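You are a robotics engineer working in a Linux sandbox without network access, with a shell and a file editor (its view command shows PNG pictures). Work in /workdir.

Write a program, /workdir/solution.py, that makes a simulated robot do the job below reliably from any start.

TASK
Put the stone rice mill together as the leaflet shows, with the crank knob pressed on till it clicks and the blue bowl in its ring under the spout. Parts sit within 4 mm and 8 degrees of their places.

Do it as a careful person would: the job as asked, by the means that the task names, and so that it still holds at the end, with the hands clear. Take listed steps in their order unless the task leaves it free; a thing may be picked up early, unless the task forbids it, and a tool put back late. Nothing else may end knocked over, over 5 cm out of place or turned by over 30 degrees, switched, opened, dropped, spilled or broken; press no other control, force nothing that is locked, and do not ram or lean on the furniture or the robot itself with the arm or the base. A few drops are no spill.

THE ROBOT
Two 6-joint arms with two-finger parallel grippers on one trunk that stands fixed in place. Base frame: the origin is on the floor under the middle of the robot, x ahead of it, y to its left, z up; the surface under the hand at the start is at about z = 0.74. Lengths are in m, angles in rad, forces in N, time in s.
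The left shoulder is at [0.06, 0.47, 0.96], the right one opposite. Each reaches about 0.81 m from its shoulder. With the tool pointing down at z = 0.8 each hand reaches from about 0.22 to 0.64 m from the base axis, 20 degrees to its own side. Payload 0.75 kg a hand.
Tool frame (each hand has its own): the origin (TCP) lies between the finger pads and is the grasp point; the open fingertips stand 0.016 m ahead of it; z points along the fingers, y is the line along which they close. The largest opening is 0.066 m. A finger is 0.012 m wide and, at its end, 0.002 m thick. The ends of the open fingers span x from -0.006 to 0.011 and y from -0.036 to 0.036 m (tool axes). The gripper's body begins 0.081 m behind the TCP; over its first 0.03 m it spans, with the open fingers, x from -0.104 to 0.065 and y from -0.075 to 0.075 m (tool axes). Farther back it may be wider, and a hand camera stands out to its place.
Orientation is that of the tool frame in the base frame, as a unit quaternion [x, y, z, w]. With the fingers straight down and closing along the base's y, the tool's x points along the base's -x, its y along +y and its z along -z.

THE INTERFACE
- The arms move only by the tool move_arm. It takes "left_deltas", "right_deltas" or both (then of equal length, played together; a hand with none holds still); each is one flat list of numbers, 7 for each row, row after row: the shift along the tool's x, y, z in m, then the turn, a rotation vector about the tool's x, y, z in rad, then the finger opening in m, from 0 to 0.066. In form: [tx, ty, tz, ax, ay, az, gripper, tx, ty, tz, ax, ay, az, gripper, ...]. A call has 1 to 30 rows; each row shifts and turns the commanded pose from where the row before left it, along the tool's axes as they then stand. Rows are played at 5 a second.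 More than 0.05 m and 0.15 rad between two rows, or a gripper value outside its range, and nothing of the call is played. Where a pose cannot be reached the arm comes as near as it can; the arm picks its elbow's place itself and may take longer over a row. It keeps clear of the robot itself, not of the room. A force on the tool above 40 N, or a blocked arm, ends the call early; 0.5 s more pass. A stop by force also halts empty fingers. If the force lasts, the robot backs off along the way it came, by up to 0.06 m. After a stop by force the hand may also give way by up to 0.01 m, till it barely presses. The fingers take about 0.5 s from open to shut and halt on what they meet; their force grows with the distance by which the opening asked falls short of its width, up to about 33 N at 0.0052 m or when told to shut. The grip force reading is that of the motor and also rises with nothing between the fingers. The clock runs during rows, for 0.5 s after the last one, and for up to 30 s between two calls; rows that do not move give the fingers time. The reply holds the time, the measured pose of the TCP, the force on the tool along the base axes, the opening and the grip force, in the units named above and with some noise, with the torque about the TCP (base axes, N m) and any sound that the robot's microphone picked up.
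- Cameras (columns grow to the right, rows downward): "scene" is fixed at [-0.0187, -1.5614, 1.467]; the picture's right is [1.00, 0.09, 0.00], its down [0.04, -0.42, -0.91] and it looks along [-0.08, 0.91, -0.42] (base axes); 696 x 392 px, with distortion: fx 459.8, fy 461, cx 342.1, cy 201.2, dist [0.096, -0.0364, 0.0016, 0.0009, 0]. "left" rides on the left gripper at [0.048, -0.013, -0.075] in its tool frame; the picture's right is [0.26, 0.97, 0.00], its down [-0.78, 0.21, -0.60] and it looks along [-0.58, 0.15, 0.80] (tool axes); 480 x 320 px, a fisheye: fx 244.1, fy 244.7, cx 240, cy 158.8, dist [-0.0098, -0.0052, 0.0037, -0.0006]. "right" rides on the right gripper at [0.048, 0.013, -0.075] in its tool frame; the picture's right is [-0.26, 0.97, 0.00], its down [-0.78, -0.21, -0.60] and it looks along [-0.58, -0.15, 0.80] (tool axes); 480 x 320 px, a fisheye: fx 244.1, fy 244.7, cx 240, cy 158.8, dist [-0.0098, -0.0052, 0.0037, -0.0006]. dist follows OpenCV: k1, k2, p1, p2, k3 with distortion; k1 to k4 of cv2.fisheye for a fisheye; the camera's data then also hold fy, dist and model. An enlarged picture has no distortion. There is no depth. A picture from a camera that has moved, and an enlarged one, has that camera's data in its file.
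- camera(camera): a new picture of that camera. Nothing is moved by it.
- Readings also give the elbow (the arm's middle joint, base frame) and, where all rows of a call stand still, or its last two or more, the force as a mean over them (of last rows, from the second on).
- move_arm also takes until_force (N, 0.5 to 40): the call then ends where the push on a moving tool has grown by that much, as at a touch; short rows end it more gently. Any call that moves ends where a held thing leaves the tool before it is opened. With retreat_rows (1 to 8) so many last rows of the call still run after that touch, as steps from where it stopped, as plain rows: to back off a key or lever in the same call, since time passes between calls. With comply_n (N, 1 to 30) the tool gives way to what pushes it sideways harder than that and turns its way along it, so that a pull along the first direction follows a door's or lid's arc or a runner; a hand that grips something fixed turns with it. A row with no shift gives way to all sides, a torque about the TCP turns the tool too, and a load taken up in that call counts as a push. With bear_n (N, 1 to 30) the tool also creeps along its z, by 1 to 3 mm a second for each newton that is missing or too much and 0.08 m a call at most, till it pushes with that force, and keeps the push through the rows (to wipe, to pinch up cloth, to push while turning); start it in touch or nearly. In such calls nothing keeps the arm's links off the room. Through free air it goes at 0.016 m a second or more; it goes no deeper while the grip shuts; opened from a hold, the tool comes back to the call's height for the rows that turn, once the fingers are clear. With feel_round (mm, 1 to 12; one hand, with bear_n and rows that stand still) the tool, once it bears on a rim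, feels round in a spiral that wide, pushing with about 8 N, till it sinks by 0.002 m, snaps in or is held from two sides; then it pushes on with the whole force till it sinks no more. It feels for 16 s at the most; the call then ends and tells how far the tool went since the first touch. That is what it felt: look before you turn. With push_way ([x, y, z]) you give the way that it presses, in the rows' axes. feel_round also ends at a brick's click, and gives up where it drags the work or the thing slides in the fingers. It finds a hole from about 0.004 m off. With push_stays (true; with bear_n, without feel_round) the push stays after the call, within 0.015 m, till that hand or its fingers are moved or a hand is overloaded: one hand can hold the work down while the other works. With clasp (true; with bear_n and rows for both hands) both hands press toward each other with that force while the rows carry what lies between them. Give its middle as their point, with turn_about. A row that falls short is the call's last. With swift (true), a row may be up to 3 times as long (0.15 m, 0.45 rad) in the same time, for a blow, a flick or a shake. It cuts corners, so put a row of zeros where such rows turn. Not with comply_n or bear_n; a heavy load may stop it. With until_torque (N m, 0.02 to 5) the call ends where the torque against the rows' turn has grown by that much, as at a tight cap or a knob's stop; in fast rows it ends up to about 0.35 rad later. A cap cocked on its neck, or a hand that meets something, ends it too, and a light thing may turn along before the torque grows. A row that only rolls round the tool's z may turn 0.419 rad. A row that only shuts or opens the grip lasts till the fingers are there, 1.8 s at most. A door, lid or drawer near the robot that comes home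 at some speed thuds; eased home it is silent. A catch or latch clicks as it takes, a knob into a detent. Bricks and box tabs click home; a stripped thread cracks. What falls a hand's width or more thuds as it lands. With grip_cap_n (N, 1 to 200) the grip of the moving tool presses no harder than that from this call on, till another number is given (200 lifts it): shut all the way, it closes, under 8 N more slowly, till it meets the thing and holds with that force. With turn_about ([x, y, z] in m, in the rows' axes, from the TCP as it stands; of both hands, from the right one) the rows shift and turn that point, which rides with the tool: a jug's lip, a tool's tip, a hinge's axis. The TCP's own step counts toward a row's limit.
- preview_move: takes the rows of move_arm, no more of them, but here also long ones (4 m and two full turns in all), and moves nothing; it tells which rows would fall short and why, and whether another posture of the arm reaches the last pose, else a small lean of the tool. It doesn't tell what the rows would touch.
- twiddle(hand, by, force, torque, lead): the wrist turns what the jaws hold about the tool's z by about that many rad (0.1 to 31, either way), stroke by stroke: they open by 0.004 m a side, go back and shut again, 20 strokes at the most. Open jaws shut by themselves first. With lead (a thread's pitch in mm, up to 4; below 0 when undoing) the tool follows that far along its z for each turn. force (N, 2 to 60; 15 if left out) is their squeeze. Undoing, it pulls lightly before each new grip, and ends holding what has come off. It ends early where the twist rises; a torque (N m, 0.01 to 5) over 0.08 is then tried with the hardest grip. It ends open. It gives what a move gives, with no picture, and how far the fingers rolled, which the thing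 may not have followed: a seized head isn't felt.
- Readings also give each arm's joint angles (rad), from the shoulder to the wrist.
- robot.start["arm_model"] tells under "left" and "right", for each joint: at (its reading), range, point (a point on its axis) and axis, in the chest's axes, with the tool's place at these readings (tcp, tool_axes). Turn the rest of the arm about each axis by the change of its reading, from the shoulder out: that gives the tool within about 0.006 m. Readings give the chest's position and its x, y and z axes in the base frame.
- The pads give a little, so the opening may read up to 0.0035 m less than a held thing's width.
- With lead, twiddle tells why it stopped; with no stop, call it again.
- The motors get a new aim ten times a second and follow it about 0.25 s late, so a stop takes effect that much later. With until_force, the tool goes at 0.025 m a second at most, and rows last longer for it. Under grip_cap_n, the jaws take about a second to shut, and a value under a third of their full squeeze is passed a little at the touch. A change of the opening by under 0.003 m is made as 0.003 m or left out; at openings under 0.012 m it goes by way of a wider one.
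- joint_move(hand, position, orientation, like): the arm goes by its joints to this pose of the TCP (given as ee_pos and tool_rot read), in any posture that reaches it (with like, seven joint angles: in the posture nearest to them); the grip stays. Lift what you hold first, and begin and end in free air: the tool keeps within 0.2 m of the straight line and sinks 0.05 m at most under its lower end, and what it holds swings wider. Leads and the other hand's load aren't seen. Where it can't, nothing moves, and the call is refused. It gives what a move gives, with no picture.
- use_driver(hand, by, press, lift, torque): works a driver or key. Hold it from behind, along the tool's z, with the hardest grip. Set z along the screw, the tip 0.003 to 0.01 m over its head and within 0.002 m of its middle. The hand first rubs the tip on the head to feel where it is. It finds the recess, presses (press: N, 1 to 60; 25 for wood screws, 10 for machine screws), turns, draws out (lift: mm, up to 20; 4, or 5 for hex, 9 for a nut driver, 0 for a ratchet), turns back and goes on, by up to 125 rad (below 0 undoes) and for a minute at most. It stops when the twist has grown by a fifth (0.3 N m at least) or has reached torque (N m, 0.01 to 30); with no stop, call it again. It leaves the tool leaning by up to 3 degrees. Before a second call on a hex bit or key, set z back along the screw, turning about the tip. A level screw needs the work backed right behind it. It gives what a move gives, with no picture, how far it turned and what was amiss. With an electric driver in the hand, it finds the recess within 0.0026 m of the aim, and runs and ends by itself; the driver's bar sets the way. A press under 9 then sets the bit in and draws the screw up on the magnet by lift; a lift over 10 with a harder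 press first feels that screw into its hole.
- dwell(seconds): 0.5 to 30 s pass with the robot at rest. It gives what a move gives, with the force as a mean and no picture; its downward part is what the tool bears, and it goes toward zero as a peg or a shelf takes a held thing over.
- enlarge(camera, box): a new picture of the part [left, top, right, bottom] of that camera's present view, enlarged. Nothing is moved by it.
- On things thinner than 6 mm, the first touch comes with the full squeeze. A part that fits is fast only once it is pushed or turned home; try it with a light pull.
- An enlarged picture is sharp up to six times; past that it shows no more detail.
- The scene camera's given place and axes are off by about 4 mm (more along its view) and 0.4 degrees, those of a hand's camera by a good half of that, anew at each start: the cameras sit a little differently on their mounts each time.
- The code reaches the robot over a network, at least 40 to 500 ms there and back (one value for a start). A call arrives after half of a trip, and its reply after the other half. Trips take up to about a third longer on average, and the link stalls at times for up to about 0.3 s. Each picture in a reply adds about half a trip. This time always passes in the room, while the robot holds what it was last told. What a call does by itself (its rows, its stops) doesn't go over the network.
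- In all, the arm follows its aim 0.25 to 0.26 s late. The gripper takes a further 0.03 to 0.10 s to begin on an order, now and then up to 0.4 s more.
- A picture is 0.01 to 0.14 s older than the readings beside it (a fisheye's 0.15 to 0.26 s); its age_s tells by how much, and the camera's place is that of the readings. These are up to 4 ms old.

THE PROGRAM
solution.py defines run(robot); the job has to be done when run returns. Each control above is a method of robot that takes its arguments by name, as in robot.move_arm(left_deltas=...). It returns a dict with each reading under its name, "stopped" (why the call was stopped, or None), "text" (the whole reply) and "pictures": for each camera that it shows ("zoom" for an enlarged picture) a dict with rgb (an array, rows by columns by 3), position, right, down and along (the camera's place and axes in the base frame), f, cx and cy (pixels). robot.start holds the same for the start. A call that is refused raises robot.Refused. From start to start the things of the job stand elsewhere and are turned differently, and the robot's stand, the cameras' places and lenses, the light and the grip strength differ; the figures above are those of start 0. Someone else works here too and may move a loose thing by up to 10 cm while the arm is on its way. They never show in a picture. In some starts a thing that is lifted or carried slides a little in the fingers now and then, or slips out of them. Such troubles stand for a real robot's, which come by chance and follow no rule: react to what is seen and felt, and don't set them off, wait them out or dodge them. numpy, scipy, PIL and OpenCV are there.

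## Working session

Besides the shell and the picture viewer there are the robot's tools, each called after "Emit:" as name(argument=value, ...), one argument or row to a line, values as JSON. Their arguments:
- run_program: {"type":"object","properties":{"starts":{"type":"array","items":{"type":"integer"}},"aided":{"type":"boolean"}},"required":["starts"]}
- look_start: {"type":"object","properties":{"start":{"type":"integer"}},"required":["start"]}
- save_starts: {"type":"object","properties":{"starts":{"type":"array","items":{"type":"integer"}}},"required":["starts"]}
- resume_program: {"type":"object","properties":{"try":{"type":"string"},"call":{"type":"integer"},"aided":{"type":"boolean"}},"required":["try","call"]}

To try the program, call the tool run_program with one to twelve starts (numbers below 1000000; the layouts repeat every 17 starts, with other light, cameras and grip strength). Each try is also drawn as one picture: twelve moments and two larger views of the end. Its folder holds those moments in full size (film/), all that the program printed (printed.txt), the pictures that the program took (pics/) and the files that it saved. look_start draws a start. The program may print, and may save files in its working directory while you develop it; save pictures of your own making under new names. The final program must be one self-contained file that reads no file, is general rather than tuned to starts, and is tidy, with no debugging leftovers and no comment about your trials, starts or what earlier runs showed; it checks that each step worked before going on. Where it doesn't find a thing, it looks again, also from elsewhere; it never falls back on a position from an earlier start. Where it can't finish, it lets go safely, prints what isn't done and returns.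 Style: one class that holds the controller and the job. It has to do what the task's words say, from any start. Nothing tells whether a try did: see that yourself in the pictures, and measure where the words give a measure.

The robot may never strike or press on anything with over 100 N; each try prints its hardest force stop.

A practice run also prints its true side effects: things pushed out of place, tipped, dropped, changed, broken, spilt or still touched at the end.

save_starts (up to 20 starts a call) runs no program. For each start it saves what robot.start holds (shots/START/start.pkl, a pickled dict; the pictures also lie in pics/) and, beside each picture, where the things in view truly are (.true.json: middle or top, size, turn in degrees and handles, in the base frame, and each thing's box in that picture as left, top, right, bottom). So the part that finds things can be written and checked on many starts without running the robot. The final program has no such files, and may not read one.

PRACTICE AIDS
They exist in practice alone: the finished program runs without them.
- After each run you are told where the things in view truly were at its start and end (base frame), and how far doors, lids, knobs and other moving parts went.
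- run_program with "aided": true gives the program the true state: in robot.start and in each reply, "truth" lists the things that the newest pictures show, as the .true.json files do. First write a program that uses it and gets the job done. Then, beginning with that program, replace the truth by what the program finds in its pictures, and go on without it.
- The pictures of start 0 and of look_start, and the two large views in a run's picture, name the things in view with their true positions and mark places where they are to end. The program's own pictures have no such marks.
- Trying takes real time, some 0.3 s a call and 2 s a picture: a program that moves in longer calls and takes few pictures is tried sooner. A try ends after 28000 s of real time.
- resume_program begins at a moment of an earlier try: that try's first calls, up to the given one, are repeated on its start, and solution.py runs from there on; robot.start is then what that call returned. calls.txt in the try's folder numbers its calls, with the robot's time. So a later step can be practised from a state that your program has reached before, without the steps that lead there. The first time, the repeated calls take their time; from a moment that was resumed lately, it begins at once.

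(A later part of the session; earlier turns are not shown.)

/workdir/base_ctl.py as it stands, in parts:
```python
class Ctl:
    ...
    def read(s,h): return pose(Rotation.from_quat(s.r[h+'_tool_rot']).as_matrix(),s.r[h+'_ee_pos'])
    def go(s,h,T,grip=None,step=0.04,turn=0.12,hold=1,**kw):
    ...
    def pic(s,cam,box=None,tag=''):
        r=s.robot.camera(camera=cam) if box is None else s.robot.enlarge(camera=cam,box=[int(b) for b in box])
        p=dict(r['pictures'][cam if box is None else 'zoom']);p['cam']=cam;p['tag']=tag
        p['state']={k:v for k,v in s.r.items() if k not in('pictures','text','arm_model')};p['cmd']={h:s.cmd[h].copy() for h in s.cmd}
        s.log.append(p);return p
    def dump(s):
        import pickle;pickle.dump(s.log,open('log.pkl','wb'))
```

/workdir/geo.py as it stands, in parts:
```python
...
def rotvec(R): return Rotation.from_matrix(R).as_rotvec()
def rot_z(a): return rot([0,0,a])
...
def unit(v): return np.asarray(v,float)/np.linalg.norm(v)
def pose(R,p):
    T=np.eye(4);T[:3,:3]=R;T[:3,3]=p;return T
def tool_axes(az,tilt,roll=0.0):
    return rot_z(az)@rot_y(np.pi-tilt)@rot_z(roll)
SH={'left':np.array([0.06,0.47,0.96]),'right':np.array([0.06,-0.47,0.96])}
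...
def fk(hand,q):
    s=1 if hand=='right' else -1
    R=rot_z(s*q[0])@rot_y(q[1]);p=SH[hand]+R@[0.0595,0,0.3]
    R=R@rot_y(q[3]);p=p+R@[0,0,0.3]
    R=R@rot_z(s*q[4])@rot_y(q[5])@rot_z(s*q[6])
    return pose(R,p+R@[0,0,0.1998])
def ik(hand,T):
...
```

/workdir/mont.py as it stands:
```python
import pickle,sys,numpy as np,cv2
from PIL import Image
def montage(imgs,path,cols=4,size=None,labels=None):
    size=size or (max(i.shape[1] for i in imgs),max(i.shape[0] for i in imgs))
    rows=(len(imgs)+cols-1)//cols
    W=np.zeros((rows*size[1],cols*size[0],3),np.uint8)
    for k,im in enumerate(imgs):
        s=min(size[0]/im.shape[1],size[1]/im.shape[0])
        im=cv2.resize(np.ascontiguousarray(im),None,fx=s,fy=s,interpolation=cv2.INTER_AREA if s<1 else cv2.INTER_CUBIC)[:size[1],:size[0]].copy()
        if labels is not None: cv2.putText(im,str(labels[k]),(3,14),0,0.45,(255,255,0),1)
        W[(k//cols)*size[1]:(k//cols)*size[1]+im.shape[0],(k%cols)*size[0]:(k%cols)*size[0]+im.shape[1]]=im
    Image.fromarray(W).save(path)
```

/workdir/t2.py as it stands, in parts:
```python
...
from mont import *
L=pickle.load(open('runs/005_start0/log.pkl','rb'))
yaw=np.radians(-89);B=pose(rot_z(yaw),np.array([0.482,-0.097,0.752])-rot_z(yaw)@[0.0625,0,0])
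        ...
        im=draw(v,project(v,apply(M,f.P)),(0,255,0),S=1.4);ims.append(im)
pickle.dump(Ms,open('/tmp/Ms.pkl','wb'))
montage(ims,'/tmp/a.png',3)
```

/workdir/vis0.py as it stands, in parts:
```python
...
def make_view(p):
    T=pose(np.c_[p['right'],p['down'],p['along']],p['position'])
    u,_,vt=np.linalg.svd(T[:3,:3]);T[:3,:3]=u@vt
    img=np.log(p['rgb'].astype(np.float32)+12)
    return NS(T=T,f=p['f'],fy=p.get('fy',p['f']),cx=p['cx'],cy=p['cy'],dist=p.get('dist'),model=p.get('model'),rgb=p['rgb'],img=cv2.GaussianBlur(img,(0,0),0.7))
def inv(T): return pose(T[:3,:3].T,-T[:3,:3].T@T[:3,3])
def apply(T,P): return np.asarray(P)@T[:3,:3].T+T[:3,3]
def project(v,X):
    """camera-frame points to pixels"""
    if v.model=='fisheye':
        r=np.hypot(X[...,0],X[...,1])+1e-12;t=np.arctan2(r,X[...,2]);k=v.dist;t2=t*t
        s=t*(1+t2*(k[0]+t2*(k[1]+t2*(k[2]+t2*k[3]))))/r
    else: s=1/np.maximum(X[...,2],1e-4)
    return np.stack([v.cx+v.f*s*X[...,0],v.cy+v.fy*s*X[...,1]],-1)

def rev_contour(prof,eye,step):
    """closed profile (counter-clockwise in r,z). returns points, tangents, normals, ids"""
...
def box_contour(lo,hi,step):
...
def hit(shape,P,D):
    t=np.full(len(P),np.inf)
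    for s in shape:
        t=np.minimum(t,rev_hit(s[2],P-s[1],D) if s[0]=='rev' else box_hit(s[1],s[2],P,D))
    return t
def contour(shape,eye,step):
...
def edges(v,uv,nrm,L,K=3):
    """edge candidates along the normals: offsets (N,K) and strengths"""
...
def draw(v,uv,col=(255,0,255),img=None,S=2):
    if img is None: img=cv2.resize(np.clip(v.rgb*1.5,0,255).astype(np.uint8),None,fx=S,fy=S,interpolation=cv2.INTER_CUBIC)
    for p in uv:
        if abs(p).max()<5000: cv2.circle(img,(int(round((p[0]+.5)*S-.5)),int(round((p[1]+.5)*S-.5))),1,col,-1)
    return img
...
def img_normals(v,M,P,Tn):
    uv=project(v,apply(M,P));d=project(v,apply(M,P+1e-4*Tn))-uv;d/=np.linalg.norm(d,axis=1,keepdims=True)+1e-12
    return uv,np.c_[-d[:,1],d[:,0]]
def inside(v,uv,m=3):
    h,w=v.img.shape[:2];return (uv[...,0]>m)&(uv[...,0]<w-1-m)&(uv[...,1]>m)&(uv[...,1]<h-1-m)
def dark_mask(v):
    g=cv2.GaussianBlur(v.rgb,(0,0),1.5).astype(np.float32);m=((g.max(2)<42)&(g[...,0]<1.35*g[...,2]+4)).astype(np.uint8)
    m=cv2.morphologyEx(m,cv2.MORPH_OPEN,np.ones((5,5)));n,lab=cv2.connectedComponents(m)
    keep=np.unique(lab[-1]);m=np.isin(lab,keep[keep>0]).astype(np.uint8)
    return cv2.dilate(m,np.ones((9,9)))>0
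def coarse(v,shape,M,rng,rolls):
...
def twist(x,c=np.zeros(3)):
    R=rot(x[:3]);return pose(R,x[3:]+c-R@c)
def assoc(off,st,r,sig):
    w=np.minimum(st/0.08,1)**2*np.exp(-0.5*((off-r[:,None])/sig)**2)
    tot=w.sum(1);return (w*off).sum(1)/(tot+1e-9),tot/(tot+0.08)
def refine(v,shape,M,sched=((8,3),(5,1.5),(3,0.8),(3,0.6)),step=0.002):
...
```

View /tmp/a.png

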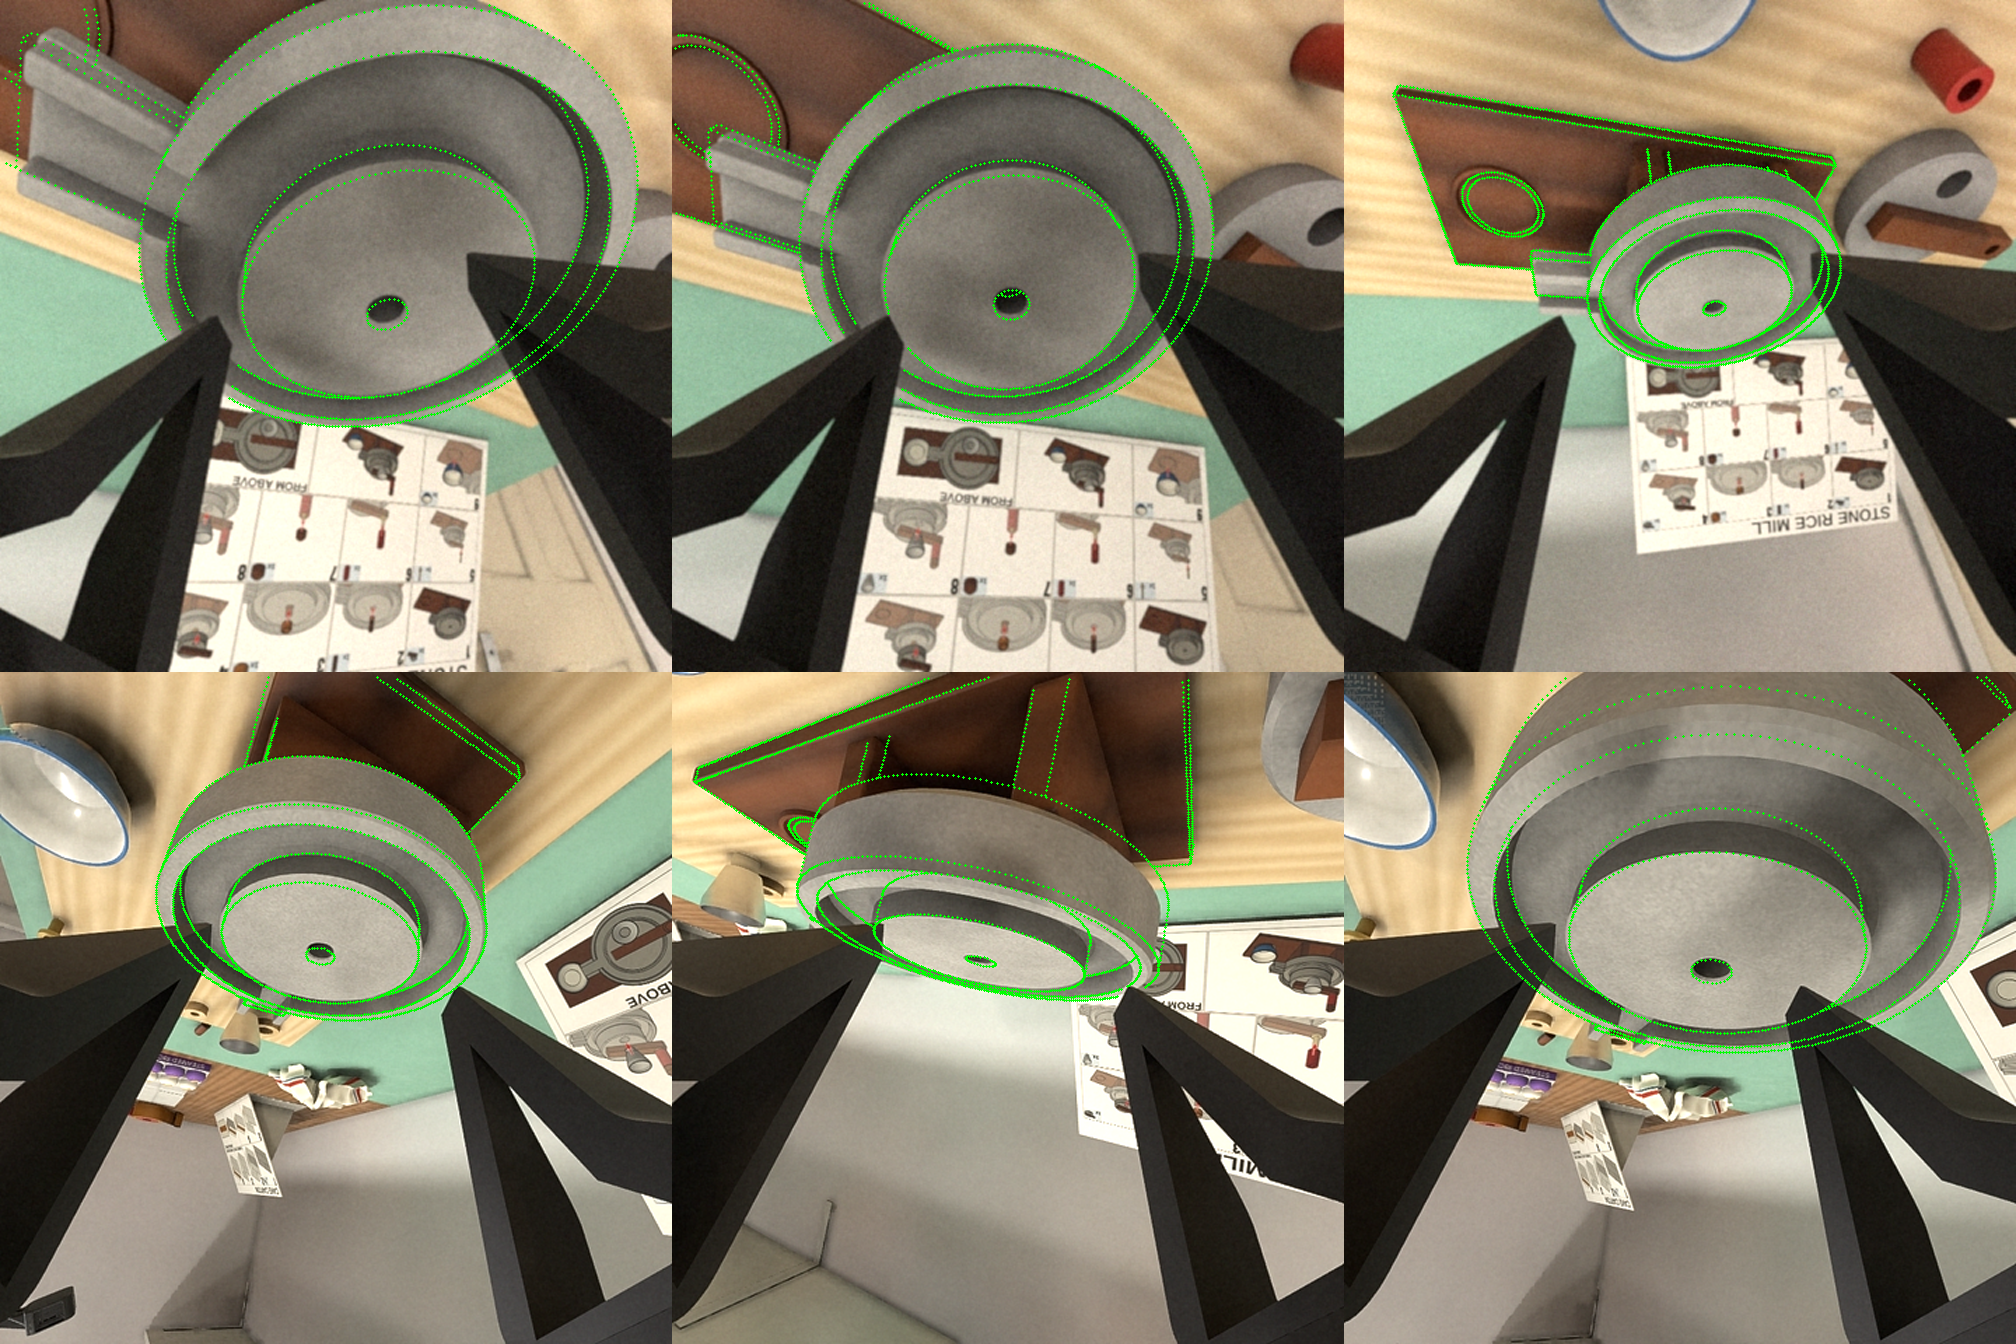

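```bash
cd /workdir; cat > shapefit.py <<'E'
from vis0 import *
def raw(shape,eye,step):
    out=[]
    for k,s in enumerate(shape):
        if s[0]=='rev':
            c=rev_contour(s[2],eye-s[1],step);c[0]=c[0]+s[1]
        else: c=box_contour(s[1],s[2],step)
        c[3]=c[3]+1000*k;out.append(c)
    return [np.concatenate(x) for x in zip(*out)]
def shapefit(fn,par,views,Ms,fixed=(),sched=((5,1.5),(4,1.0),(3,0.7),(3,0.6)),step=0.00213,skip=None,psig=2.0,pose_sig=(.05,.01)):
    par=dict(par);keys=[k for k in par if k not in fixed];Ms=list(Ms);n=len(keys)
    for L,sig in sched:
        data=[]
        for v,M in zip(views,Ms):
            eye=inv(M)[:3,3];sh=fn(par);P,Tn,N,I=raw(sh,eye,step);Q=P+0.0003*N
            uv,nr=img_normals(v,M,P,Tn);ok=(hit(sh,Q,eye-Q)>1)&inside(v,uv)
            if skip: ok&=~skip(P,I)
            ok[ok]=~v.mask[uv[ok,1].astype(int),uv[ok,0].astype(int)]
            Js=np.zeros((ok.sum(),n))
            for j,k in enumerate(keys):
                for d in(1e-5,-1e-5):
                    P2=raw(fn({**par,k:par[k]+d}),eye,step)[0]
                    if len(P2)==len(P): Js[:,j]=((project(v,apply(M,P2[ok]))-uv[ok])*nr[ok]).sum(1)/d;break
            uv,nr=uv[ok],nr[ok];X=apply(M,P[ok]);c=X.mean(0)
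            Jp=np.stack([((project(v,apply(twist(np.eye(6)[k]*1e-5,c),X))-uv)*nr).sum(1)/1e-5 for k in range(6)],1)
            data.append((Js,Jp,c,*edges(v,uv,nr,L)))
        xs=np.zeros(n);xp=np.zeros((len(views),6));pr=np.diag(1/np.array([pose_sig[0]]*3+[pose_sig[1]]*3)**2)
        for it in range(10):
            S=np.eye(n)/psig**2;g=np.zeros(n);keep=[];ws=[]
            for (Js,Jp,c,off,st),x in zip(data,xp):
                y,w=assoc(off,st,Js@xs+Jp@x,sig);ws.append(w.mean());w=w/sig**2
                Hi=np.linalg.inv(Jp.T@(Jp*w[:,None])+pr);C=Js.T@(Jp*w[:,None]);gp=Jp.T@(w*y)
                S+=Js.T@(Js*w[:,None])-C@Hi@C.T;g+=Js.T@(w*y)-C@Hi@gp;keep.append((Hi,C,gp))
            xs=np.linalg.solve(S,g);xp=np.array([Hi@(gp-C.T@xs) for Hi,C,gp in keep])
        for j,k in enumerate(keys): par[k]+=xs[j]
        Ms=[twist(x,d[2])@M for x,d,M in zip(xp,data,Ms)]
    sd=np.sqrt(np.diag(np.linalg.inv(S)))
    print('fit',round(np.mean(ws),3),' '.join('%s=%.2f(%.2f)'%(k,par[k],s) for k,s in zip(keys,sd)))
    return par,Ms
def overlay(v,shape,M,S=1.4,step=0.003,img=None,col=(0,255,0)):
    P=contour(shape,inv(M)[:3,3],step)[0];return draw(v,project(v,apply(M,P)),col,img=img,S=S)
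def mill_shape(p):
    g=lambda k:p[k]*1e-3
    prof=[(0,g('zb')),(g('Rb'),g('zb')),(g('R'),g('zb2')),(g('R2'),g('zc')),(g('Rc'),g('zr')),(g('Ri'),g('zr')),(g('Ri2'),g('zf')),(g('Rs2'),g('zf')),(g('Rs'),g('zs')),(g('rh'),g('zs')),(g('rh'),g('zs')-0.022),(0,g('zs')-0.022)]
    ring=[(g('r1'),g('zp')),(g('r2'),g('zp')),(g('r2'),g('zg')),(g('r1'),g('zg'))]
    return [('rev',np.zeros(3),prof),('box',(g('x0'),-g('w'),0),(g('x1'),g('w'),g('zp'))),('rev',np.array([g('xr'),0,0]),ring),
      ('box',(g('R')-0.004,-g('ws'),g('s0')),(g('xs'),g('ws'),g('s1'))),
      ('box',(g('R')-0.004,-g('ws'),g('s1')),(g('xs2'),-g('wi'),g('s2'))),('box',(g('R')-0.004,g('wi'),g('s1')),(g('xs2'),g('ws'),g('s2'))),
      ('box',(g('l0'),-g('wl'),g('zp')),(g('l1'),g('wl'),g('zb'))),('box',(-g('l1'),-g('wl'),g('zp')),(-g('l0'),g('wl'),g('zb')))]
MILL=dict(zb=72,Rb=94,zb2=77,R=100,R2=100,zc=107,Rc=97,zr=110,Ri=90,Ri2=90,zf=94,Rs2=62,Rs=62,zs=112,rh=9,r1=29,r2=33,zp=12,zg=16,x0=-100,x1=225,w=75,xr=170,ws=20,wi=13,s0=84,s1=94,s2=106,xs=140,xs2=140,l0=42,l1=58,wl=65)
E
cat > t3.py <<'E'
from shapefit import *
from mont import *
L=pickle.load(open('runs/005_start0/log.pkl','rb'));Ms=pickle.load(open('/tmp/Ms.pkl','rb'))
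idx=[5,7,9,11,13,15,19,21,23,27,29,31,35,37,43,45,47,49,55,57,61,63,65,69,71,77,79,87,3]
V=[make_view(L[i]) for i in idx]
for v in V: v.mask=dark_mask(v)
M=[Ms[i] for i in idx];par=MILL
for k in range(2):
    par,M=shapefit(mill_shape,par,V,M,fixed=('R','zs'),sched=((8,2.5),(6,1.5),(4,1),(3,.7)))
pickle.dump((par,dict(zip(idx,M))),open('/tmp/mill.pkl','wb'))
montage([overlay(V[idx.index(i)],mill_shape(par),M[idx.index(i)]) for i in (3,9,49)],'/tmp/a.png',3)
E
time python3 t3.py
```

```text
fit 0.825 zb=71.03(0.18) Rb=91.41(0.23) zb2=79.20(0.04) R2=100.22(0.04) zc=109.39(1.93) Rc=100.20(0.02) zr=111.18(0.02) Ri=90.85(0.02) Ri2=87.98(0.02) zf=98.17(0.03) Rs2=63.60(0.02) Rs=64.20(0.01) rh=7.83(0.03) r1=32.37(0.02) r2=32.37(0.02) zp=10.36(0.03) zg=15.24(0.04) x0=-104.82(0.03) x1=220.27(0.06) w=74.63(0.02) xr=168.54(0.04) ws=22.00(0.02) wi=13.26(0.03) s0=83.38(0.06) s1=93.11(0.04) s2=107.78(0.03) xs=137.12(0.04) xs2=134.69(0.04) l0=43.89(0.05) l1=63.99(0.04) wl=67.41(0.03)
fit 0.832 zb=70.52(0.15) Rb=90.76(0.19) zb2=79.21(0.04) R2=100.21(0.04) zc=109.22(1.89) Rc=100.20(0.02) zr=111.18(0.02) Ri=90.85(0.02) Ri2=87.97(0.02) zf=98.17(0.03) Rs2=63.60(0.02) Rs=64.20(0.01) rh=7.82(0.03) r1=32.41(2.00) r2=31.87(2.00) zp=10.37(0.03) zg=14.61(2.00) x0=-104.85(0.03) x1=220.48(0.06) w=74.64(0.02) xr=168.17(2.00) ws=21.92(0.02) wi=13.26(0.03) s0=83.39(0.06) s1=93.14(0.04) s2=107.83(0.03) xs=137.12(0.04) xs2=134.74(0.04) l0=45.38(0.05) l1=66.33(0.03) wl=67.91(0.03)
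real	0m42.244s
user	0m44.616s
sys	0m0.364s
```

View /tmp/a.png

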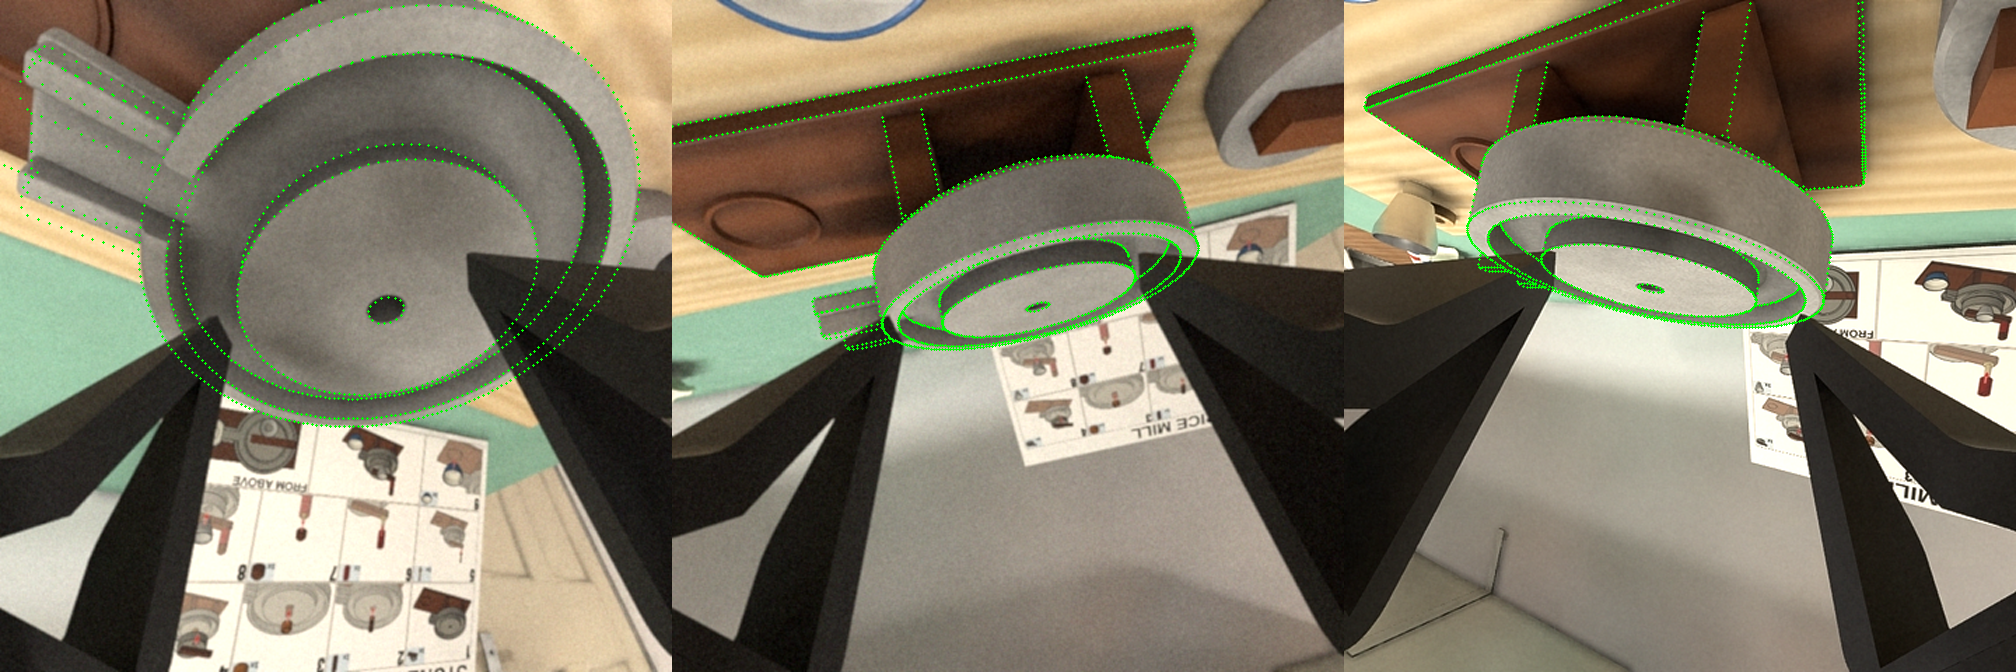

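```bash
cd /workdir; cat > t4.py <<'E'
from shapefit import *
from mont import *
np.set_printoptions(precision=2,suppress=True,linewidth=170)
par,_=pickle.load(open('/tmp/mill.pkl','rb'));par.update(r1=30,r2=33,zg=15,xr=168.5,R2=100,Rc=99.9,zc=110)
sh=mill_shape(par)
out={}
for st,cen,yw in((0,[0.482,-0.097,0.752],-89),(4,[0.492,0.074,0.752],-91)):
  L=pickle.load(open(f'runs/005_start{st}/log.pkl','rb'))
  yaw=np.radians(yw);B=pose(rot_z(yaw),np.array(cen)-rot_z(yaw)@[0.0575,0,0])
  for i in range(1,88,2):
    v=make_view(L[i]);v.mask=dark_mask(v);M0=inv(v.T)@B
    M,s=coarse(v,sh,M0,0.12,np.arange(-0.12,0.121,0.04));M,f=refine(v,sh,M);M,f=refine(v,sh,M)
    h=L[i]['cam'];S=L[i]['state'];Tr=pose(Rotation.from_quat(S[h+'_tool_rot']).as_matrix(),S[h+'_ee_pos']);q=np.array(S[h+'_joint angles'])
    Tt=B@inv(M)@inv(v.T)@Tr;qt=ik(h,Tt);E=inv(Tr)@Tt
    out[st,i]=dict(h=h,M=M,Tr=Tr,Tt=Tt,q=q,qt=qt,w=f.w.mean(),B=B,camT=v.T,cmd=L[i]['cmd'][h])
    if st==0: print(st,h[0],i,'%.2f'%f.w.mean(),q[[0,1,3,4,5,6]],np.degrees(qt-q)[[0,1,3,4,5,6]].round(1) if qt is not None else None,'tool',np.degrees(rotvec(E[:3,:3])).round(1),((Tt-Tr)[:3,3]*1e3).round(0))
pickle.dump(out,open('/tmp/err.pkl','wb'))
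E
time python3 t4.py
```

```text
0 r 1 0.78 [ 0.63  0.54  1.29  0.26  1.05 -0.81] [-0.6 -0.8  1.3  1.8 -1.   1.3] tool [-0.5 -1.3  2.8] [-0. -2.  2.]
0 r 3 0.78 [ 0.75  0.56  1.23  0.04  1.12 -0.16] [-0.4 -1.   1.5  1.5 -0.9  1.8] tool [-1.2 -0.4  3. ] [-3. -2.  2.]
0 r 5 0.83 [ 0.83  0.64  0.97 -0.02  1.41  0.12] [-0.5 -1.4  2.2  1.6 -1.2  1.5] tool [-1.6 -0.2  2.3] [-4. -2.  1.]
0 r 7 0.86 [ 0.86  0.18  1.33 -0.01  1.53  0.09] [-0.3 -0.5 -0.   1.5  0.6  2. ] tool [-1.6  0.2  2.3] [-4. -0.  4.]
0 r 9 0.76 [ 1.25  0.27  1.92 -1.08  0.76  1.75] [ 0.3 -0.  -0.1  1.9  1.   2.2] tool [1.  1.1 3.5] [-4. -3. -2.]
0 r 11 0.84 [ 1.01  0.05  1.76 -0.26  0.97  0.6 ] [ 0.1 -0.4 -0.   1.4  0.8  2.4] tool [-0.7  0.9  3.3] [-4. -1.  1.]
0 r 13 0.80 [ 0.53 -0.1   2.04  0.54  0.64 -0.84] [-0.4 -0.8  0.6  1.1 -0.4  2.2] tool [ 0.1 -0.8  3.3] [-1. -2.  3.]
0 r 15 0.80 [ 0.32 -0.04  2.09  0.85  0.78 -1.45] [-0.5 -0.8  0.7  1.6 -0.4  1.6] tool [ 0.7 -1.2  3.1] [ 1. -2.  4.]
0 r 17 0.78 [ 0.62  0.34  1.66  0.5   0.69 -0.9 ] [-0.6 -0.6  1.   1.8 -0.9  1.2] tool [ 0.  -1.1  3.1] [ 1. -3.  2.]
0 r 19 0.75 [ 0.28  0.08  2.22  1.2   0.66 -1.84] [-1.  -0.6  1.1  2.8 -0.3  0. ] tool [ 1.2 -1.3  3.1] [ 2. -5.  2.]
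0 r 21 0.84 [ 1.28  0.08  1.84 -0.76  0.95  1.37] [ 0.1 -0.  -0.7  2.2  1.3  1.8] tool [0.4 1.7 3.3] [-4. -2. -1.]
0 r 23 0.85 [ 0.64  0.45  1.01  0.12  1.51 -0.61] [-0.8 -1.3  1.8  1.7 -1.   1.4] tool [-1.1 -1.3  2.2] [-2. -3.  2.]
0 r 25 0.80 [ 0.74  0.58  1.11  0.03  1.27 -0.15] [-0.4 -1.   1.5  1.4 -0.6  1.9] tool [-1.3 -0.4  2.7] [-3. -2.  2.]
0 r 27 0.87 [ 0.83  0.03  1.52  0.02  1.29 -0.07] [-0.3 -0.6  0.1  1.5  0.5  2. ] tool [-1.3 -0.1  2.7] [-4. -1.  3.]
0 r 29 0.79 [ 0.43 -0.06  2.07  0.67  0.72 -1.15] [-0.4 -0.8  0.7  1.2 -0.3  2. ] tool [ 0.3 -1.   3.2] [-0. -2.  4.]
0 r 31 0.83 [ 1.05  0.26  1.53 -0.29  1.13  0.92] [-0.  -0.4 -0.   1.7  0.6  2.2] tool [-0.5  1.4  3. ] [-5. -0.  1.]
0 r 33 0.77 [ 0.74  0.14  1.98  0.39  0.38 -0.54] [-0.3 -0.6  0.8  1.4 -0.7  2. ] tool [ 0.2 -0.6  3.6] [-0. -3.  1.]
0 r 35 0.80 [ 0.93  0.5   1.29 -0.2   1.09  0.65] [-0.2 -0.5  0.6  1.5  0.1  2.3] tool [-0.9  1.   3. ] [-4. -1.  1.]
0 r 37 0.78 [ 0.56  0.04  2.15  0.9   0.45 -1.25] [-0.4 -0.5  0.7  2.3 -0.6  0.9] tool [ 0.5 -0.9  3.4] [ 1. -3.  2.]
0 r 39 0.75 [ 0.77  0.29  1.8   0.11  0.52 -0.19] [-0.3 -0.6  0.8  1.3 -0.6  2.2] tool [-0.3 -0.4  3.5] [-1. -2.  1.]
0 r 41 0.79 [ 0.9   0.28  1.71 -0.35  0.65  0.59] [-0.2 -0.6  0.8  1.2 -0.2  2.4] tool [-0.5  0.4  3.5] [-3. -3. -1.]
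0 r 43 0.83 [ 0.35  0.44  0.99  0.3   1.64 -1.33] [-0.9 -1.2  1.8  1.7 -1.   1.1] tool [ 0.3 -1.8  1.9] [-2. -2.  3.]
0 l 45 0.83 [ 0.69  0.37  1.44  0.39  0.9  -0.76] [ 0.9 -0.1  0.5 -3.2 -0.8  1.4] tool [-1.8  1.5  1.3] [-1.  1. -4.]
0 l 47 0.81 [ 0.99  0.66  0.92 -0.17  1.31  0.6 ] [ 1.2  0.   0.4 -3.1 -0.7  1.3] tool [-1.9 -2.   0.7] [-0. -2.  0.]
0 l 49 0.75 [ 1.07  0.31  1.91 -1.23  0.4   1.55] [ 1.1  0.   1.2 -5.1 -1.1  3.3] tool [ 1.5 -0.9  2.6] [-9. -6. -2.]
0 l 51 0.75 [ 0.94  0.54  1.33 -0.13  0.79  0.27] [ 1.2 -0.2  1.  -3.5 -1.3  1.9] tool [-1.5 -1.   1.9] [-3. -2. -1.]
0 l 53 0.75 [ 0.79  0.57  1.29  0.37  0.8  -0.69] [ 0.9 -0.1  0.7 -3.1 -1.   1.3] tool [-1.6  1.1  1.6] [-2.  0. -5.]
0 l 55 0.76 [ 0.81  0.39  1.4   0.07  1.02 -0.17] [ 1.1 -0.   0.1 -3.4 -0.5  1.5] tool [-2.5  0.2  1.3] [ 0. -0. -1.]
0 l 57 0.81 [ 0.88  0.57  0.84 -0.02  1.51  0.12] [ 1.1  0.2  0.1 -3.3 -0.6  1.4] tool [-2.8 -0.7  0. ] [ 1. -1. -1.]
0 l 59 0.78 [ 0.78  0.78  0.83  0.27  1.18 -0.67] [ 0.9  0.2  0.1 -3.3 -0.6  1.4] tool [-2.2  1.6  0.7] [ 0. -1. -4.]
0 l 61 0.79 [ 0.95  0.54  1.2  -0.2   1.03  0.52] [ 1.1 -0.3  0.9 -3.3 -1.2  1.4] tool [-1.6 -1.8  1.6] [-1. -3. -0.]
0 l 63 0.82 [ 0.87  0.4   1.22  0.02  1.16 -0.03] [ 1.1 -0.1  0.3 -3.2 -0.6  1.3] tool [-2.5 -0.2  1. ] [ 1. -1. -1.]
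0 l 65 0.82 [ 0.84  0.68  0.91  0.1   1.2  -0.29] [ 1.1 -0.3  1.  -3.2 -1.3  1.3] tool [-2.7  0.3  0.8] [ 0. -1. -3.]
0 l 67 0.79 [ 0.78  0.57  1.2   0.22  0.96 -0.48] [ 0.9 -0.1  0.6 -3.  -0.9  1.3] tool [-2.1  0.8  1.4] [-1.  0. -4.]
0 l 69 0.84 [ 0.73  0.53  0.89  0.14  1.53 -0.53] [ 1.2  0.4 -0.6 -3.5 -0.2  1.5] tool [-2.9  1.4 -0.1] [ 2. -1. -2.]
0 l 71 0.80 [ 0.97  0.69  0.84 -0.12  1.4   0.52] [ 1.2 -0.   0.5 -3.3 -0.8  1.5] tool [-2.2 -1.8  0.4] [-0. -2. -0.]
0 l 73 0.70 [ 0.72  0.48  1.56  0.73  0.55 -1.03] [ 0.8  0.   0.8 -2.8 -1.2  1. ] tool [-0.9  1.3  1.9] [-4.  0. -6.]
0 l 75 0.74 [ 0.57  0.49  1.54  0.95  0.78 -1.49] [ 0.8  0.1  0.7 -2.7 -1.1  1. ] tool [-0.3  2.3  1.2] [-4.  1. -9.]
0 l 77 0.75 [ 0.94  0.56  0.81 -0.03  1.67  0.31] [ 1.1  0.3 -0.2 -3.2 -0.3  1.4] tool [-2.9 -1.3 -0.4] [ 1. -1. -0.]
0 l 79 0.78 [ 0.83  0.49  0.83  0.03  1.62 -0.12] [ 1.1  0.2  0.  -3.3 -0.6  1.3] tool [-3.2 -0.  -0.3] [ 2. -1. -1.]
0 l 81 0.74 [ 0.56  0.49  1.44  0.68  0.88 -1.24] [ 0.7  0.1  0.3 -3.  -0.8  1.2] tool [-0.8  2.3  1.2] [-2.  1. -7.]
0 l 83 0.80 [ 0.89  0.47  1.42  0.07  0.71 -0.12] [ 1.  -0.2  0.9 -3.  -1.2  1.2] tool [-1.6 -0.2  2. ] [-3. -1. -3.]
0 l 85 0.74 [ 0.81  0.43  1.62  0.29  0.52 -0.44] [ 0.8 -0.1  0.7 -2.9 -1.   0.8] tool [-1.1  0.3  2.3] [-3. -0. -3.]
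0 l 87 0.79 [ 0.89 -0.07  2.06 -0.05  0.59  0.09] [ 1.1 -0.2  0.7 -3.5 -0.8  2. ] tool [-1.2 -0.5  2.2] [-2. -0. -1.]
real	2m32.484s
user	2m27.075s
sys	0m5.676s
```

```bash
cd /workdir; cat > t5.py <<'E'
from shapefit import *
import pickle
from scipy.optimize import least_squares
np.set_printoptions(precision=2,suppress=True,linewidth=170)
out=pickle.load(open('/tmp/err.pkl','rb'))
J=[0,1,3,4,5,6]
def lever(h,T,q):
    # horizontal reach of elbow, wrist, tool
    e=0.0595*np.cos(q[1])+0.3*np.sin(q[1]);w=e+0.3*np.sin(q[1]+q[3]);t=np.hypot(*(T[:2,3]-SH[h][:2]))
    return np.array([(e+w+t)/1.0,(w-e+t-e),(t-w)*5])
for st in(0,4):
 for mode in ('joint','joint+cam','joint+cam+sag','joint+cam+sag+play'):
  D=[o for (s,i),o in out.items() if s==st and o['w']>0.6]
  def res(x,pr=True):
    B=D[0]['B']@pose(rot_z(x[-3]),[x[-2],x[-1],0]);r=[]
    for o in D:
        p=x[:21] if o['h']=='right' else x[21:42]
        q=o['q'].copy();q=ik(o['h'],o['Tr']);q0=q.copy();q[J]+=p[:6]
        if 'sag' in mode: q[[1,3,5]]+=p[12:15]*lever(o['h'],o['Tr'],q0)
        if 'play' in mode: q[J]+=p[15:21]*np.tanh((q0-ik(o['h'],o['cmd']))[J]/0.004)
        C=fk(o['h'],q)@inv(o['Tr'])@o['camT']
        if 'cam' in mode: C=C@twist(p[6:12])
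        Mp=inv(C)@B;E=inv(o['M'])@Mp
        c=np.array([0,0,0.11]);d=apply(Mp,c)-apply(o['M'],c)
        r+=[*(rotvec(E[:3,:3])/0.005),*(d/0.001)]
    r=np.array(r)
    sg=np.r_[[.05]*6,[.005]*3,[.002]*3,[.03]*3,[.01]*6]
    return np.r_[r,x[:21]/sg,x[21:42]/sg,x[-3:]/[.006,.0005,.0005]] if pr else r
  s=least_squares(res,np.zeros(45),loss='soft_l1',x_scale=0.01);r=res(s.x,False).reshape(-1,6)
  print(st,mode,len(D),'rms deg',np.degrees(np.sqrt((r[:,:3]**2).mean(0))*.005),'mm',np.sqrt((r[:,3:]**2).mean(0)),'mill',np.degrees(s.x[-3]).round(2),s.x[-2:]*1e3)
  for p in(s.x[:21],s.x[21:42]): print('    ',np.degrees(p[:6]),np.degrees(p[6:9]),p[9:12]*1e3,np.degrees(p[12:15]),np.degrees(p[15:]))
E
time python3 t5.py
```

```text
0 joint 44 rms deg [0.13 0.17 0.12] mm [0.77 0.53 0.93] mill 0.28 [-2.04  2.68]
     [-0.61 -0.09  0.    1.72 -0.15  1.32] [0. 0. 0.] [-0.  0. -0.] [ 0.  0. -0.] [ 0.  0. -0. -0. -0. -0.]
     [ 0.64 -0.16  0.8  -3.02 -1.13  1.14] [-0.  0. -0.] [-0. -0. -0.] [ 0. -0.  0.] [-0.  0. -0.  0.  0.  0.]
0 joint+cam 44 rms deg [0.12 0.11 0.08] mm [0.28 0.32 0.39] mill 0.32 [-1.45  0.24]
     [-0.37  0.03 -0.27  1.75  0.07  1.42] [-0.02 -0.23 -0.11] [-0.84 -1.29 -2.6 ] [-0.  0. -0.] [ 0.  0. -0. -0. -0.  0.]
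     [ 0.93  0.23  0.35 -2.97 -0.99  1.36] [-0.01  0.23  0.12] [ 0.26  0.06 -2.84] [-0.  0. -0.] [ 0. -0.  0. -0. -0.  0.]
0 joint+cam+sag 44 rms deg [0.12 0.12 0.09] mm [0.27 0.25 0.4 ] mill 0.24 [-0.45  0.18]
     [-0.43 -0.29 -0.19  1.74  0.05  1.44] [-0.01 -0.23 -0.11] [-0.89 -1.44 -2.67] [ 0.18  0.15 -0.07] [-0. -0.  0.  0. -0.  0.]
     [ 1.    0.53 -0.08 -2.97 -1.04  1.35] [0.01 0.23 0.12] [ 0.35  0.27 -2.77] [-0.14  0.39  0.18] [ 0.  0.  0. -0. -0. -0.]
0 joint+cam+sag+play 44 rms deg [0.12 0.12 0.09] mm [0.25 0.24 0.4 ] mill 0.26 [-0.36  0.18]
     [-0.43 -0.3  -0.14  1.72  0.05  1.43] [-0.01 -0.22 -0.1 ] [-0.99 -1.46 -2.66] [ 0.18  0.07 -0.05] [-0.03 -0.    0.   -0.04  0.   -0.04]
     [ 0.99  0.51 -0.14 -2.97 -1.03  1.37] [0.02 0.24 0.13] [ 0.26  0.16 -2.69] [-0.13  0.47  0.2 ] [-0.03 -0.   -0.03 -0.01 -0.02 -0.07]
4 joint 44 rms deg [0.17 0.36 0.19] mm [0.64 1.13 0.83] mill 0.11 [-1.    6.33]
     [-1.74 -0.54  0.37  4.15 -0.74  1.08] [-0. -0.  0.] [-0.  0.  0.] [ 0. -0.  0.] [ 0.  0.  0. -0. -0. -0.]
     [-0.97  0.12 -0.1   2.15 -1.24 -1.87] [-0.  0.  0.] [-0. -0.  0.] [ 0. -0. -0.] [ 0. -0. -0.  0. -0. -0.]
4 joint+cam 44 rms deg [0.19 0.16 0.11] mm [0.54 1.01 0.47] mill 0.2 [0.28 5.08]
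     [-1.63 -0.1  -0.24  4.06 -0.47  1.08] [-0.05  0.11  0.14] [-2.38  0.09 -3.23] [ 0.  0. -0.] [ 0. -0. -0. -0. -0. -0.]
     [-0.85 -0.1  -0.06  2.12 -1.18 -1.6 ] [-0.02 -0.23 -0.14] [ 0.55 -1.99  0.71] [ 0.  0. -0.] [-0. -0.  0. -0. -0.  0.]
4 joint+cam+sag 44 rms deg [0.21 0.16 0.11] mm [0.6  0.92 0.52] mill 0.18 [0.09 3.03]
     [-1.47 -0.68 -0.28  4.03 -0.45  1.23] [-0.08  0.07  0.11] [-2.24 -0.47 -3.24] [ 0.24  0.54 -0.19] [ 0.  0. -0. -0. -0. -0.]
     [-0.76 -0.86  0.13  2.13 -1.27 -1.55] [ 0.   -0.2  -0.12] [ 0.36 -2.53  0.57] [0.46 0.31 0.06] [-0. -0. -0. -0.  0. -0.]
4 joint+cam+sag+play 44 rms deg [0.2  0.15 0.11] mm [0.58 0.92 0.49] mill 0.18 [0.11 3.04]
     [-1.48 -0.68 -0.36  4.01 -0.47  1.24] [-0.07  0.08  0.11] [-2.2  -0.42 -3.34] [ 0.25  0.64 -0.15] [-0.03  0.01  0.02 -0.02  0.   -0.06]
     [-0.75 -0.84  0.02  2.17 -1.26 -1.55] [-0.01 -0.2  -0.13] [ 0.39 -2.5   0.53] [0.45 0.44 0.06] [ 0.01 -0.02  0.01 -0.06 -0.01 -0.01]
real	0m46.895s
user	0m55.233s
sys	0m0.112s
```

```bash
cd /workdir
cat > exp2.py <<'E'
OFF={'right':np.radians([-.37,.03,0,-.27,1.75,.07,1.42]),'left':np.radians([.93,.23,0,.35,-2.97,-.99,1.36])}
def run(robot):
    c=Ctl(robot);rng=np.random.default_rng(1)
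    tr={t['name']:t for t in robot.start['truth']}
    T={n:(np.array(t['centre']),max(t['size'])) for n,t in tr.items()}
    T['hole']=(np.array([0.481,-0.0395,0.864]),0.02);T['ring']=(np.array([0.484,-0.208,0.764]),0.09);T['spout']=(np.array([0.483,-0.155,0.85]),0.08)
    T['top stone']=(np.array([0.43,0.165,0.79]),0.15);T['barend']=(np.array([0.435,0.24,0.805]),0.04);T['rings']=(np.array([0.47,-0.42,0.76]),0.2)
    park={'left':pose(tool_axes(0,0),[0.3,0.5,1.05]),'right':pose(tool_axes(0,0),[0.3,-0.5,1.05])}
    for h in park: c.go(h,park[h],0.066)
    def box(h,P,size):
        Tr=c.read(h);q=np.array(c.r[h+'_joint angles']);Tt=fk(h,q+OFF[h])@np.linalg.inv(fk(h,q))@Tr
        p=robot.start['pictures'][h];T0=pose(Rotation.from_quat(robot.start[h+'_tool_rot']).as_matrix(),robot.start[h+'_ee_pos'])
        C=Tt@np.linalg.inv(T0)@pose(np.c_[p['right'],p['down'],p['along']],p['position']);X=C[:3,:3].T@(P-C[:3,3])
        r=np.hypot(*X[:2]);uv=np.array([240,158.8])+244*X[:2]/r*np.arctan2(r,X[2]);a=max(32,244*(size*0.65+0.005)/np.linalg.norm(X))
        return np.clip([uv[0]-a,uv[1]-a,uv[0]+a,uv[1]+a],0,[480,320,480,320]),np.linalg.inv(C)
    for h,names in(('right',['pivot peg','rice hopper','bronze bush','crank pin','small blue bowl','ring','spout','hole','rings']),('left',['top stone','barend','crank grip','crank knob'])):
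        for g in(0.066,0.04,0.02,0.0):
            c.go(h,pose(tool_axes(0,0.5),[0.45,0.45*(1 if h=='left' else -1),1.0]),g,hold=5);c.pic(h,tag='fingers');c.pic(h,[120,40,360,280],tag='fingers')
        c.grip[h]=0.066
        for name in names:
            P,size=T[name];n=0
            for tilt0 in(-0.25,0.1,0.45,0.7):
              for it in range(300):
                tilt=tilt0+rng.uniform(-.1,.1);sa=np.arctan2(*(P-SH[h])[1::-1]);az=sa+rng.uniform(-1,1)*(1.2 if tilt<0.3 else 0.7)
                R=tool_axes(az,tilt);d=rng.uniform(0.15,0.2)+size*0.5+it*0.0003
                p=P-d*(R@unit([-0.3,0,1]))-R@[0.047,0,-0.075];Tt=pose(R,p);q=ik(h,Tt)
                zmin=0.9 if -0.22<p[1]<0.12 else 0.865
                if q is None or q[3]<0.35 or q[3]>2.7 or q[5]<0.3 or q[5]>2.1 or p[2]<zmin or p[0]<0.22 or abs(q[4])>1.5: continue
                if abs(c.cmd[h][:2,3]-p[:2]).max()>0.08:
                    U=c.cmd[h].copy();U[2,3]=max(U[2,3],0.93);c.go(h,U,hold=0);U=Tt.copy();U[2,3]=max(0.93,p[2]);c.go(h,U,hold=0)
                c.go(h,fk(h,q-OFF[h]),hold=3);b,Ci=box(h,P,size);c.pic(h,b,tag=name)['Ci']=Ci
                break
        U=c.cmd[h].copy();U[2,3]=1.0;c.go(h,U)
        c.go(h,park[h])
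    c.dump()
    # friction
    h='right';q0=ik(h,pose(tool_axes(0.6,0.5),[0.5,-0.2,0.95]));c.go(h,fk(h,q0),hold=3);rec=[]
    def note(q): rec.append((c.r['time'],q.copy(),ik(h,c.read(h)),c.r[h+'_ft_force']))
    q=q0.copy();m=np.array([1,1,0,1,1,1,1.])
    for d in [0.004]*12+[-0.004]*20+[0.004]*8+[0]*4+[0.05]+[0]*6+[-0.05]+[0]*6:
        q=q+d*m;c.go(h,fk(h,q),hold=0);note(q)
    import pickle;pickle.dump(rec,open('fric.pkl','wb'))
E
cat geo.py base_ctl.py exp2.py > solution.py
```

```text
(no output)
```

Emit:
run_program(
  starts=[0],
  aided=true,
)

```text
start 0: the program ran to its end; ended at 286 s after 215 calls; force stops 0; side effects: none; picture: runs/006_start0/film.png
truly, at the start (base frame, m): mill base middle [0.482, -0.097, 0.808], turned -89.0 degrees; pivot peg middle [0.476, -0.524, 0.748], turned -7.0 degrees; bronze bush middle [0.401, -0.327, 0.761], turned -45.0 degrees; top stone middle [0.43, 0.173, 0.782], turned 87.0 degrees; crank pin middle [0.274, -0.318, 0.797], turned 160.0 degrees; crank grip middle [0.323, 0.091, 0.779], turned -126.0 degrees; rice hopper middle [0.516, -0.376, 0.785], turned 49.0 degrees; small blue bowl middle [0.304, -0.102, 0.773], turned -178.0 degrees; crank knob middle [0.311, 0.319, 0.762], turned 133.0 degrees; mill board middle [0.441, -0.071, 0.753], turned -89.0 degrees
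truly, at the end (base frame, m): mill base middle [0.482, -0.097, 0.808], turned -89.0 degrees; pivot peg middle [0.476, -0.524, 0.748], turned -7.0 degrees; bronze bush middle [0.401, -0.327, 0.761], turned -45.0 degrees; top stone middle [0.43, 0.173, 0.782], turned 87.0 degrees; crank pin middle [0.274, -0.318, 0.797], turned 160.0 degrees; crank grip middle [0.323, 0.091, 0.779], turned -126.0 degrees; rice hopper middle [0.516, -0.376, 0.785], turned 49.0 degrees; small blue bowl middle [0.304, -0.102, 0.773], turned -178.0 degrees; crank knob middle [0.311, 0.319, 0.762], turned 133.0 degrees; mill board middle [0.441, -0.071, 0.753], turned -89.0 degrees
```

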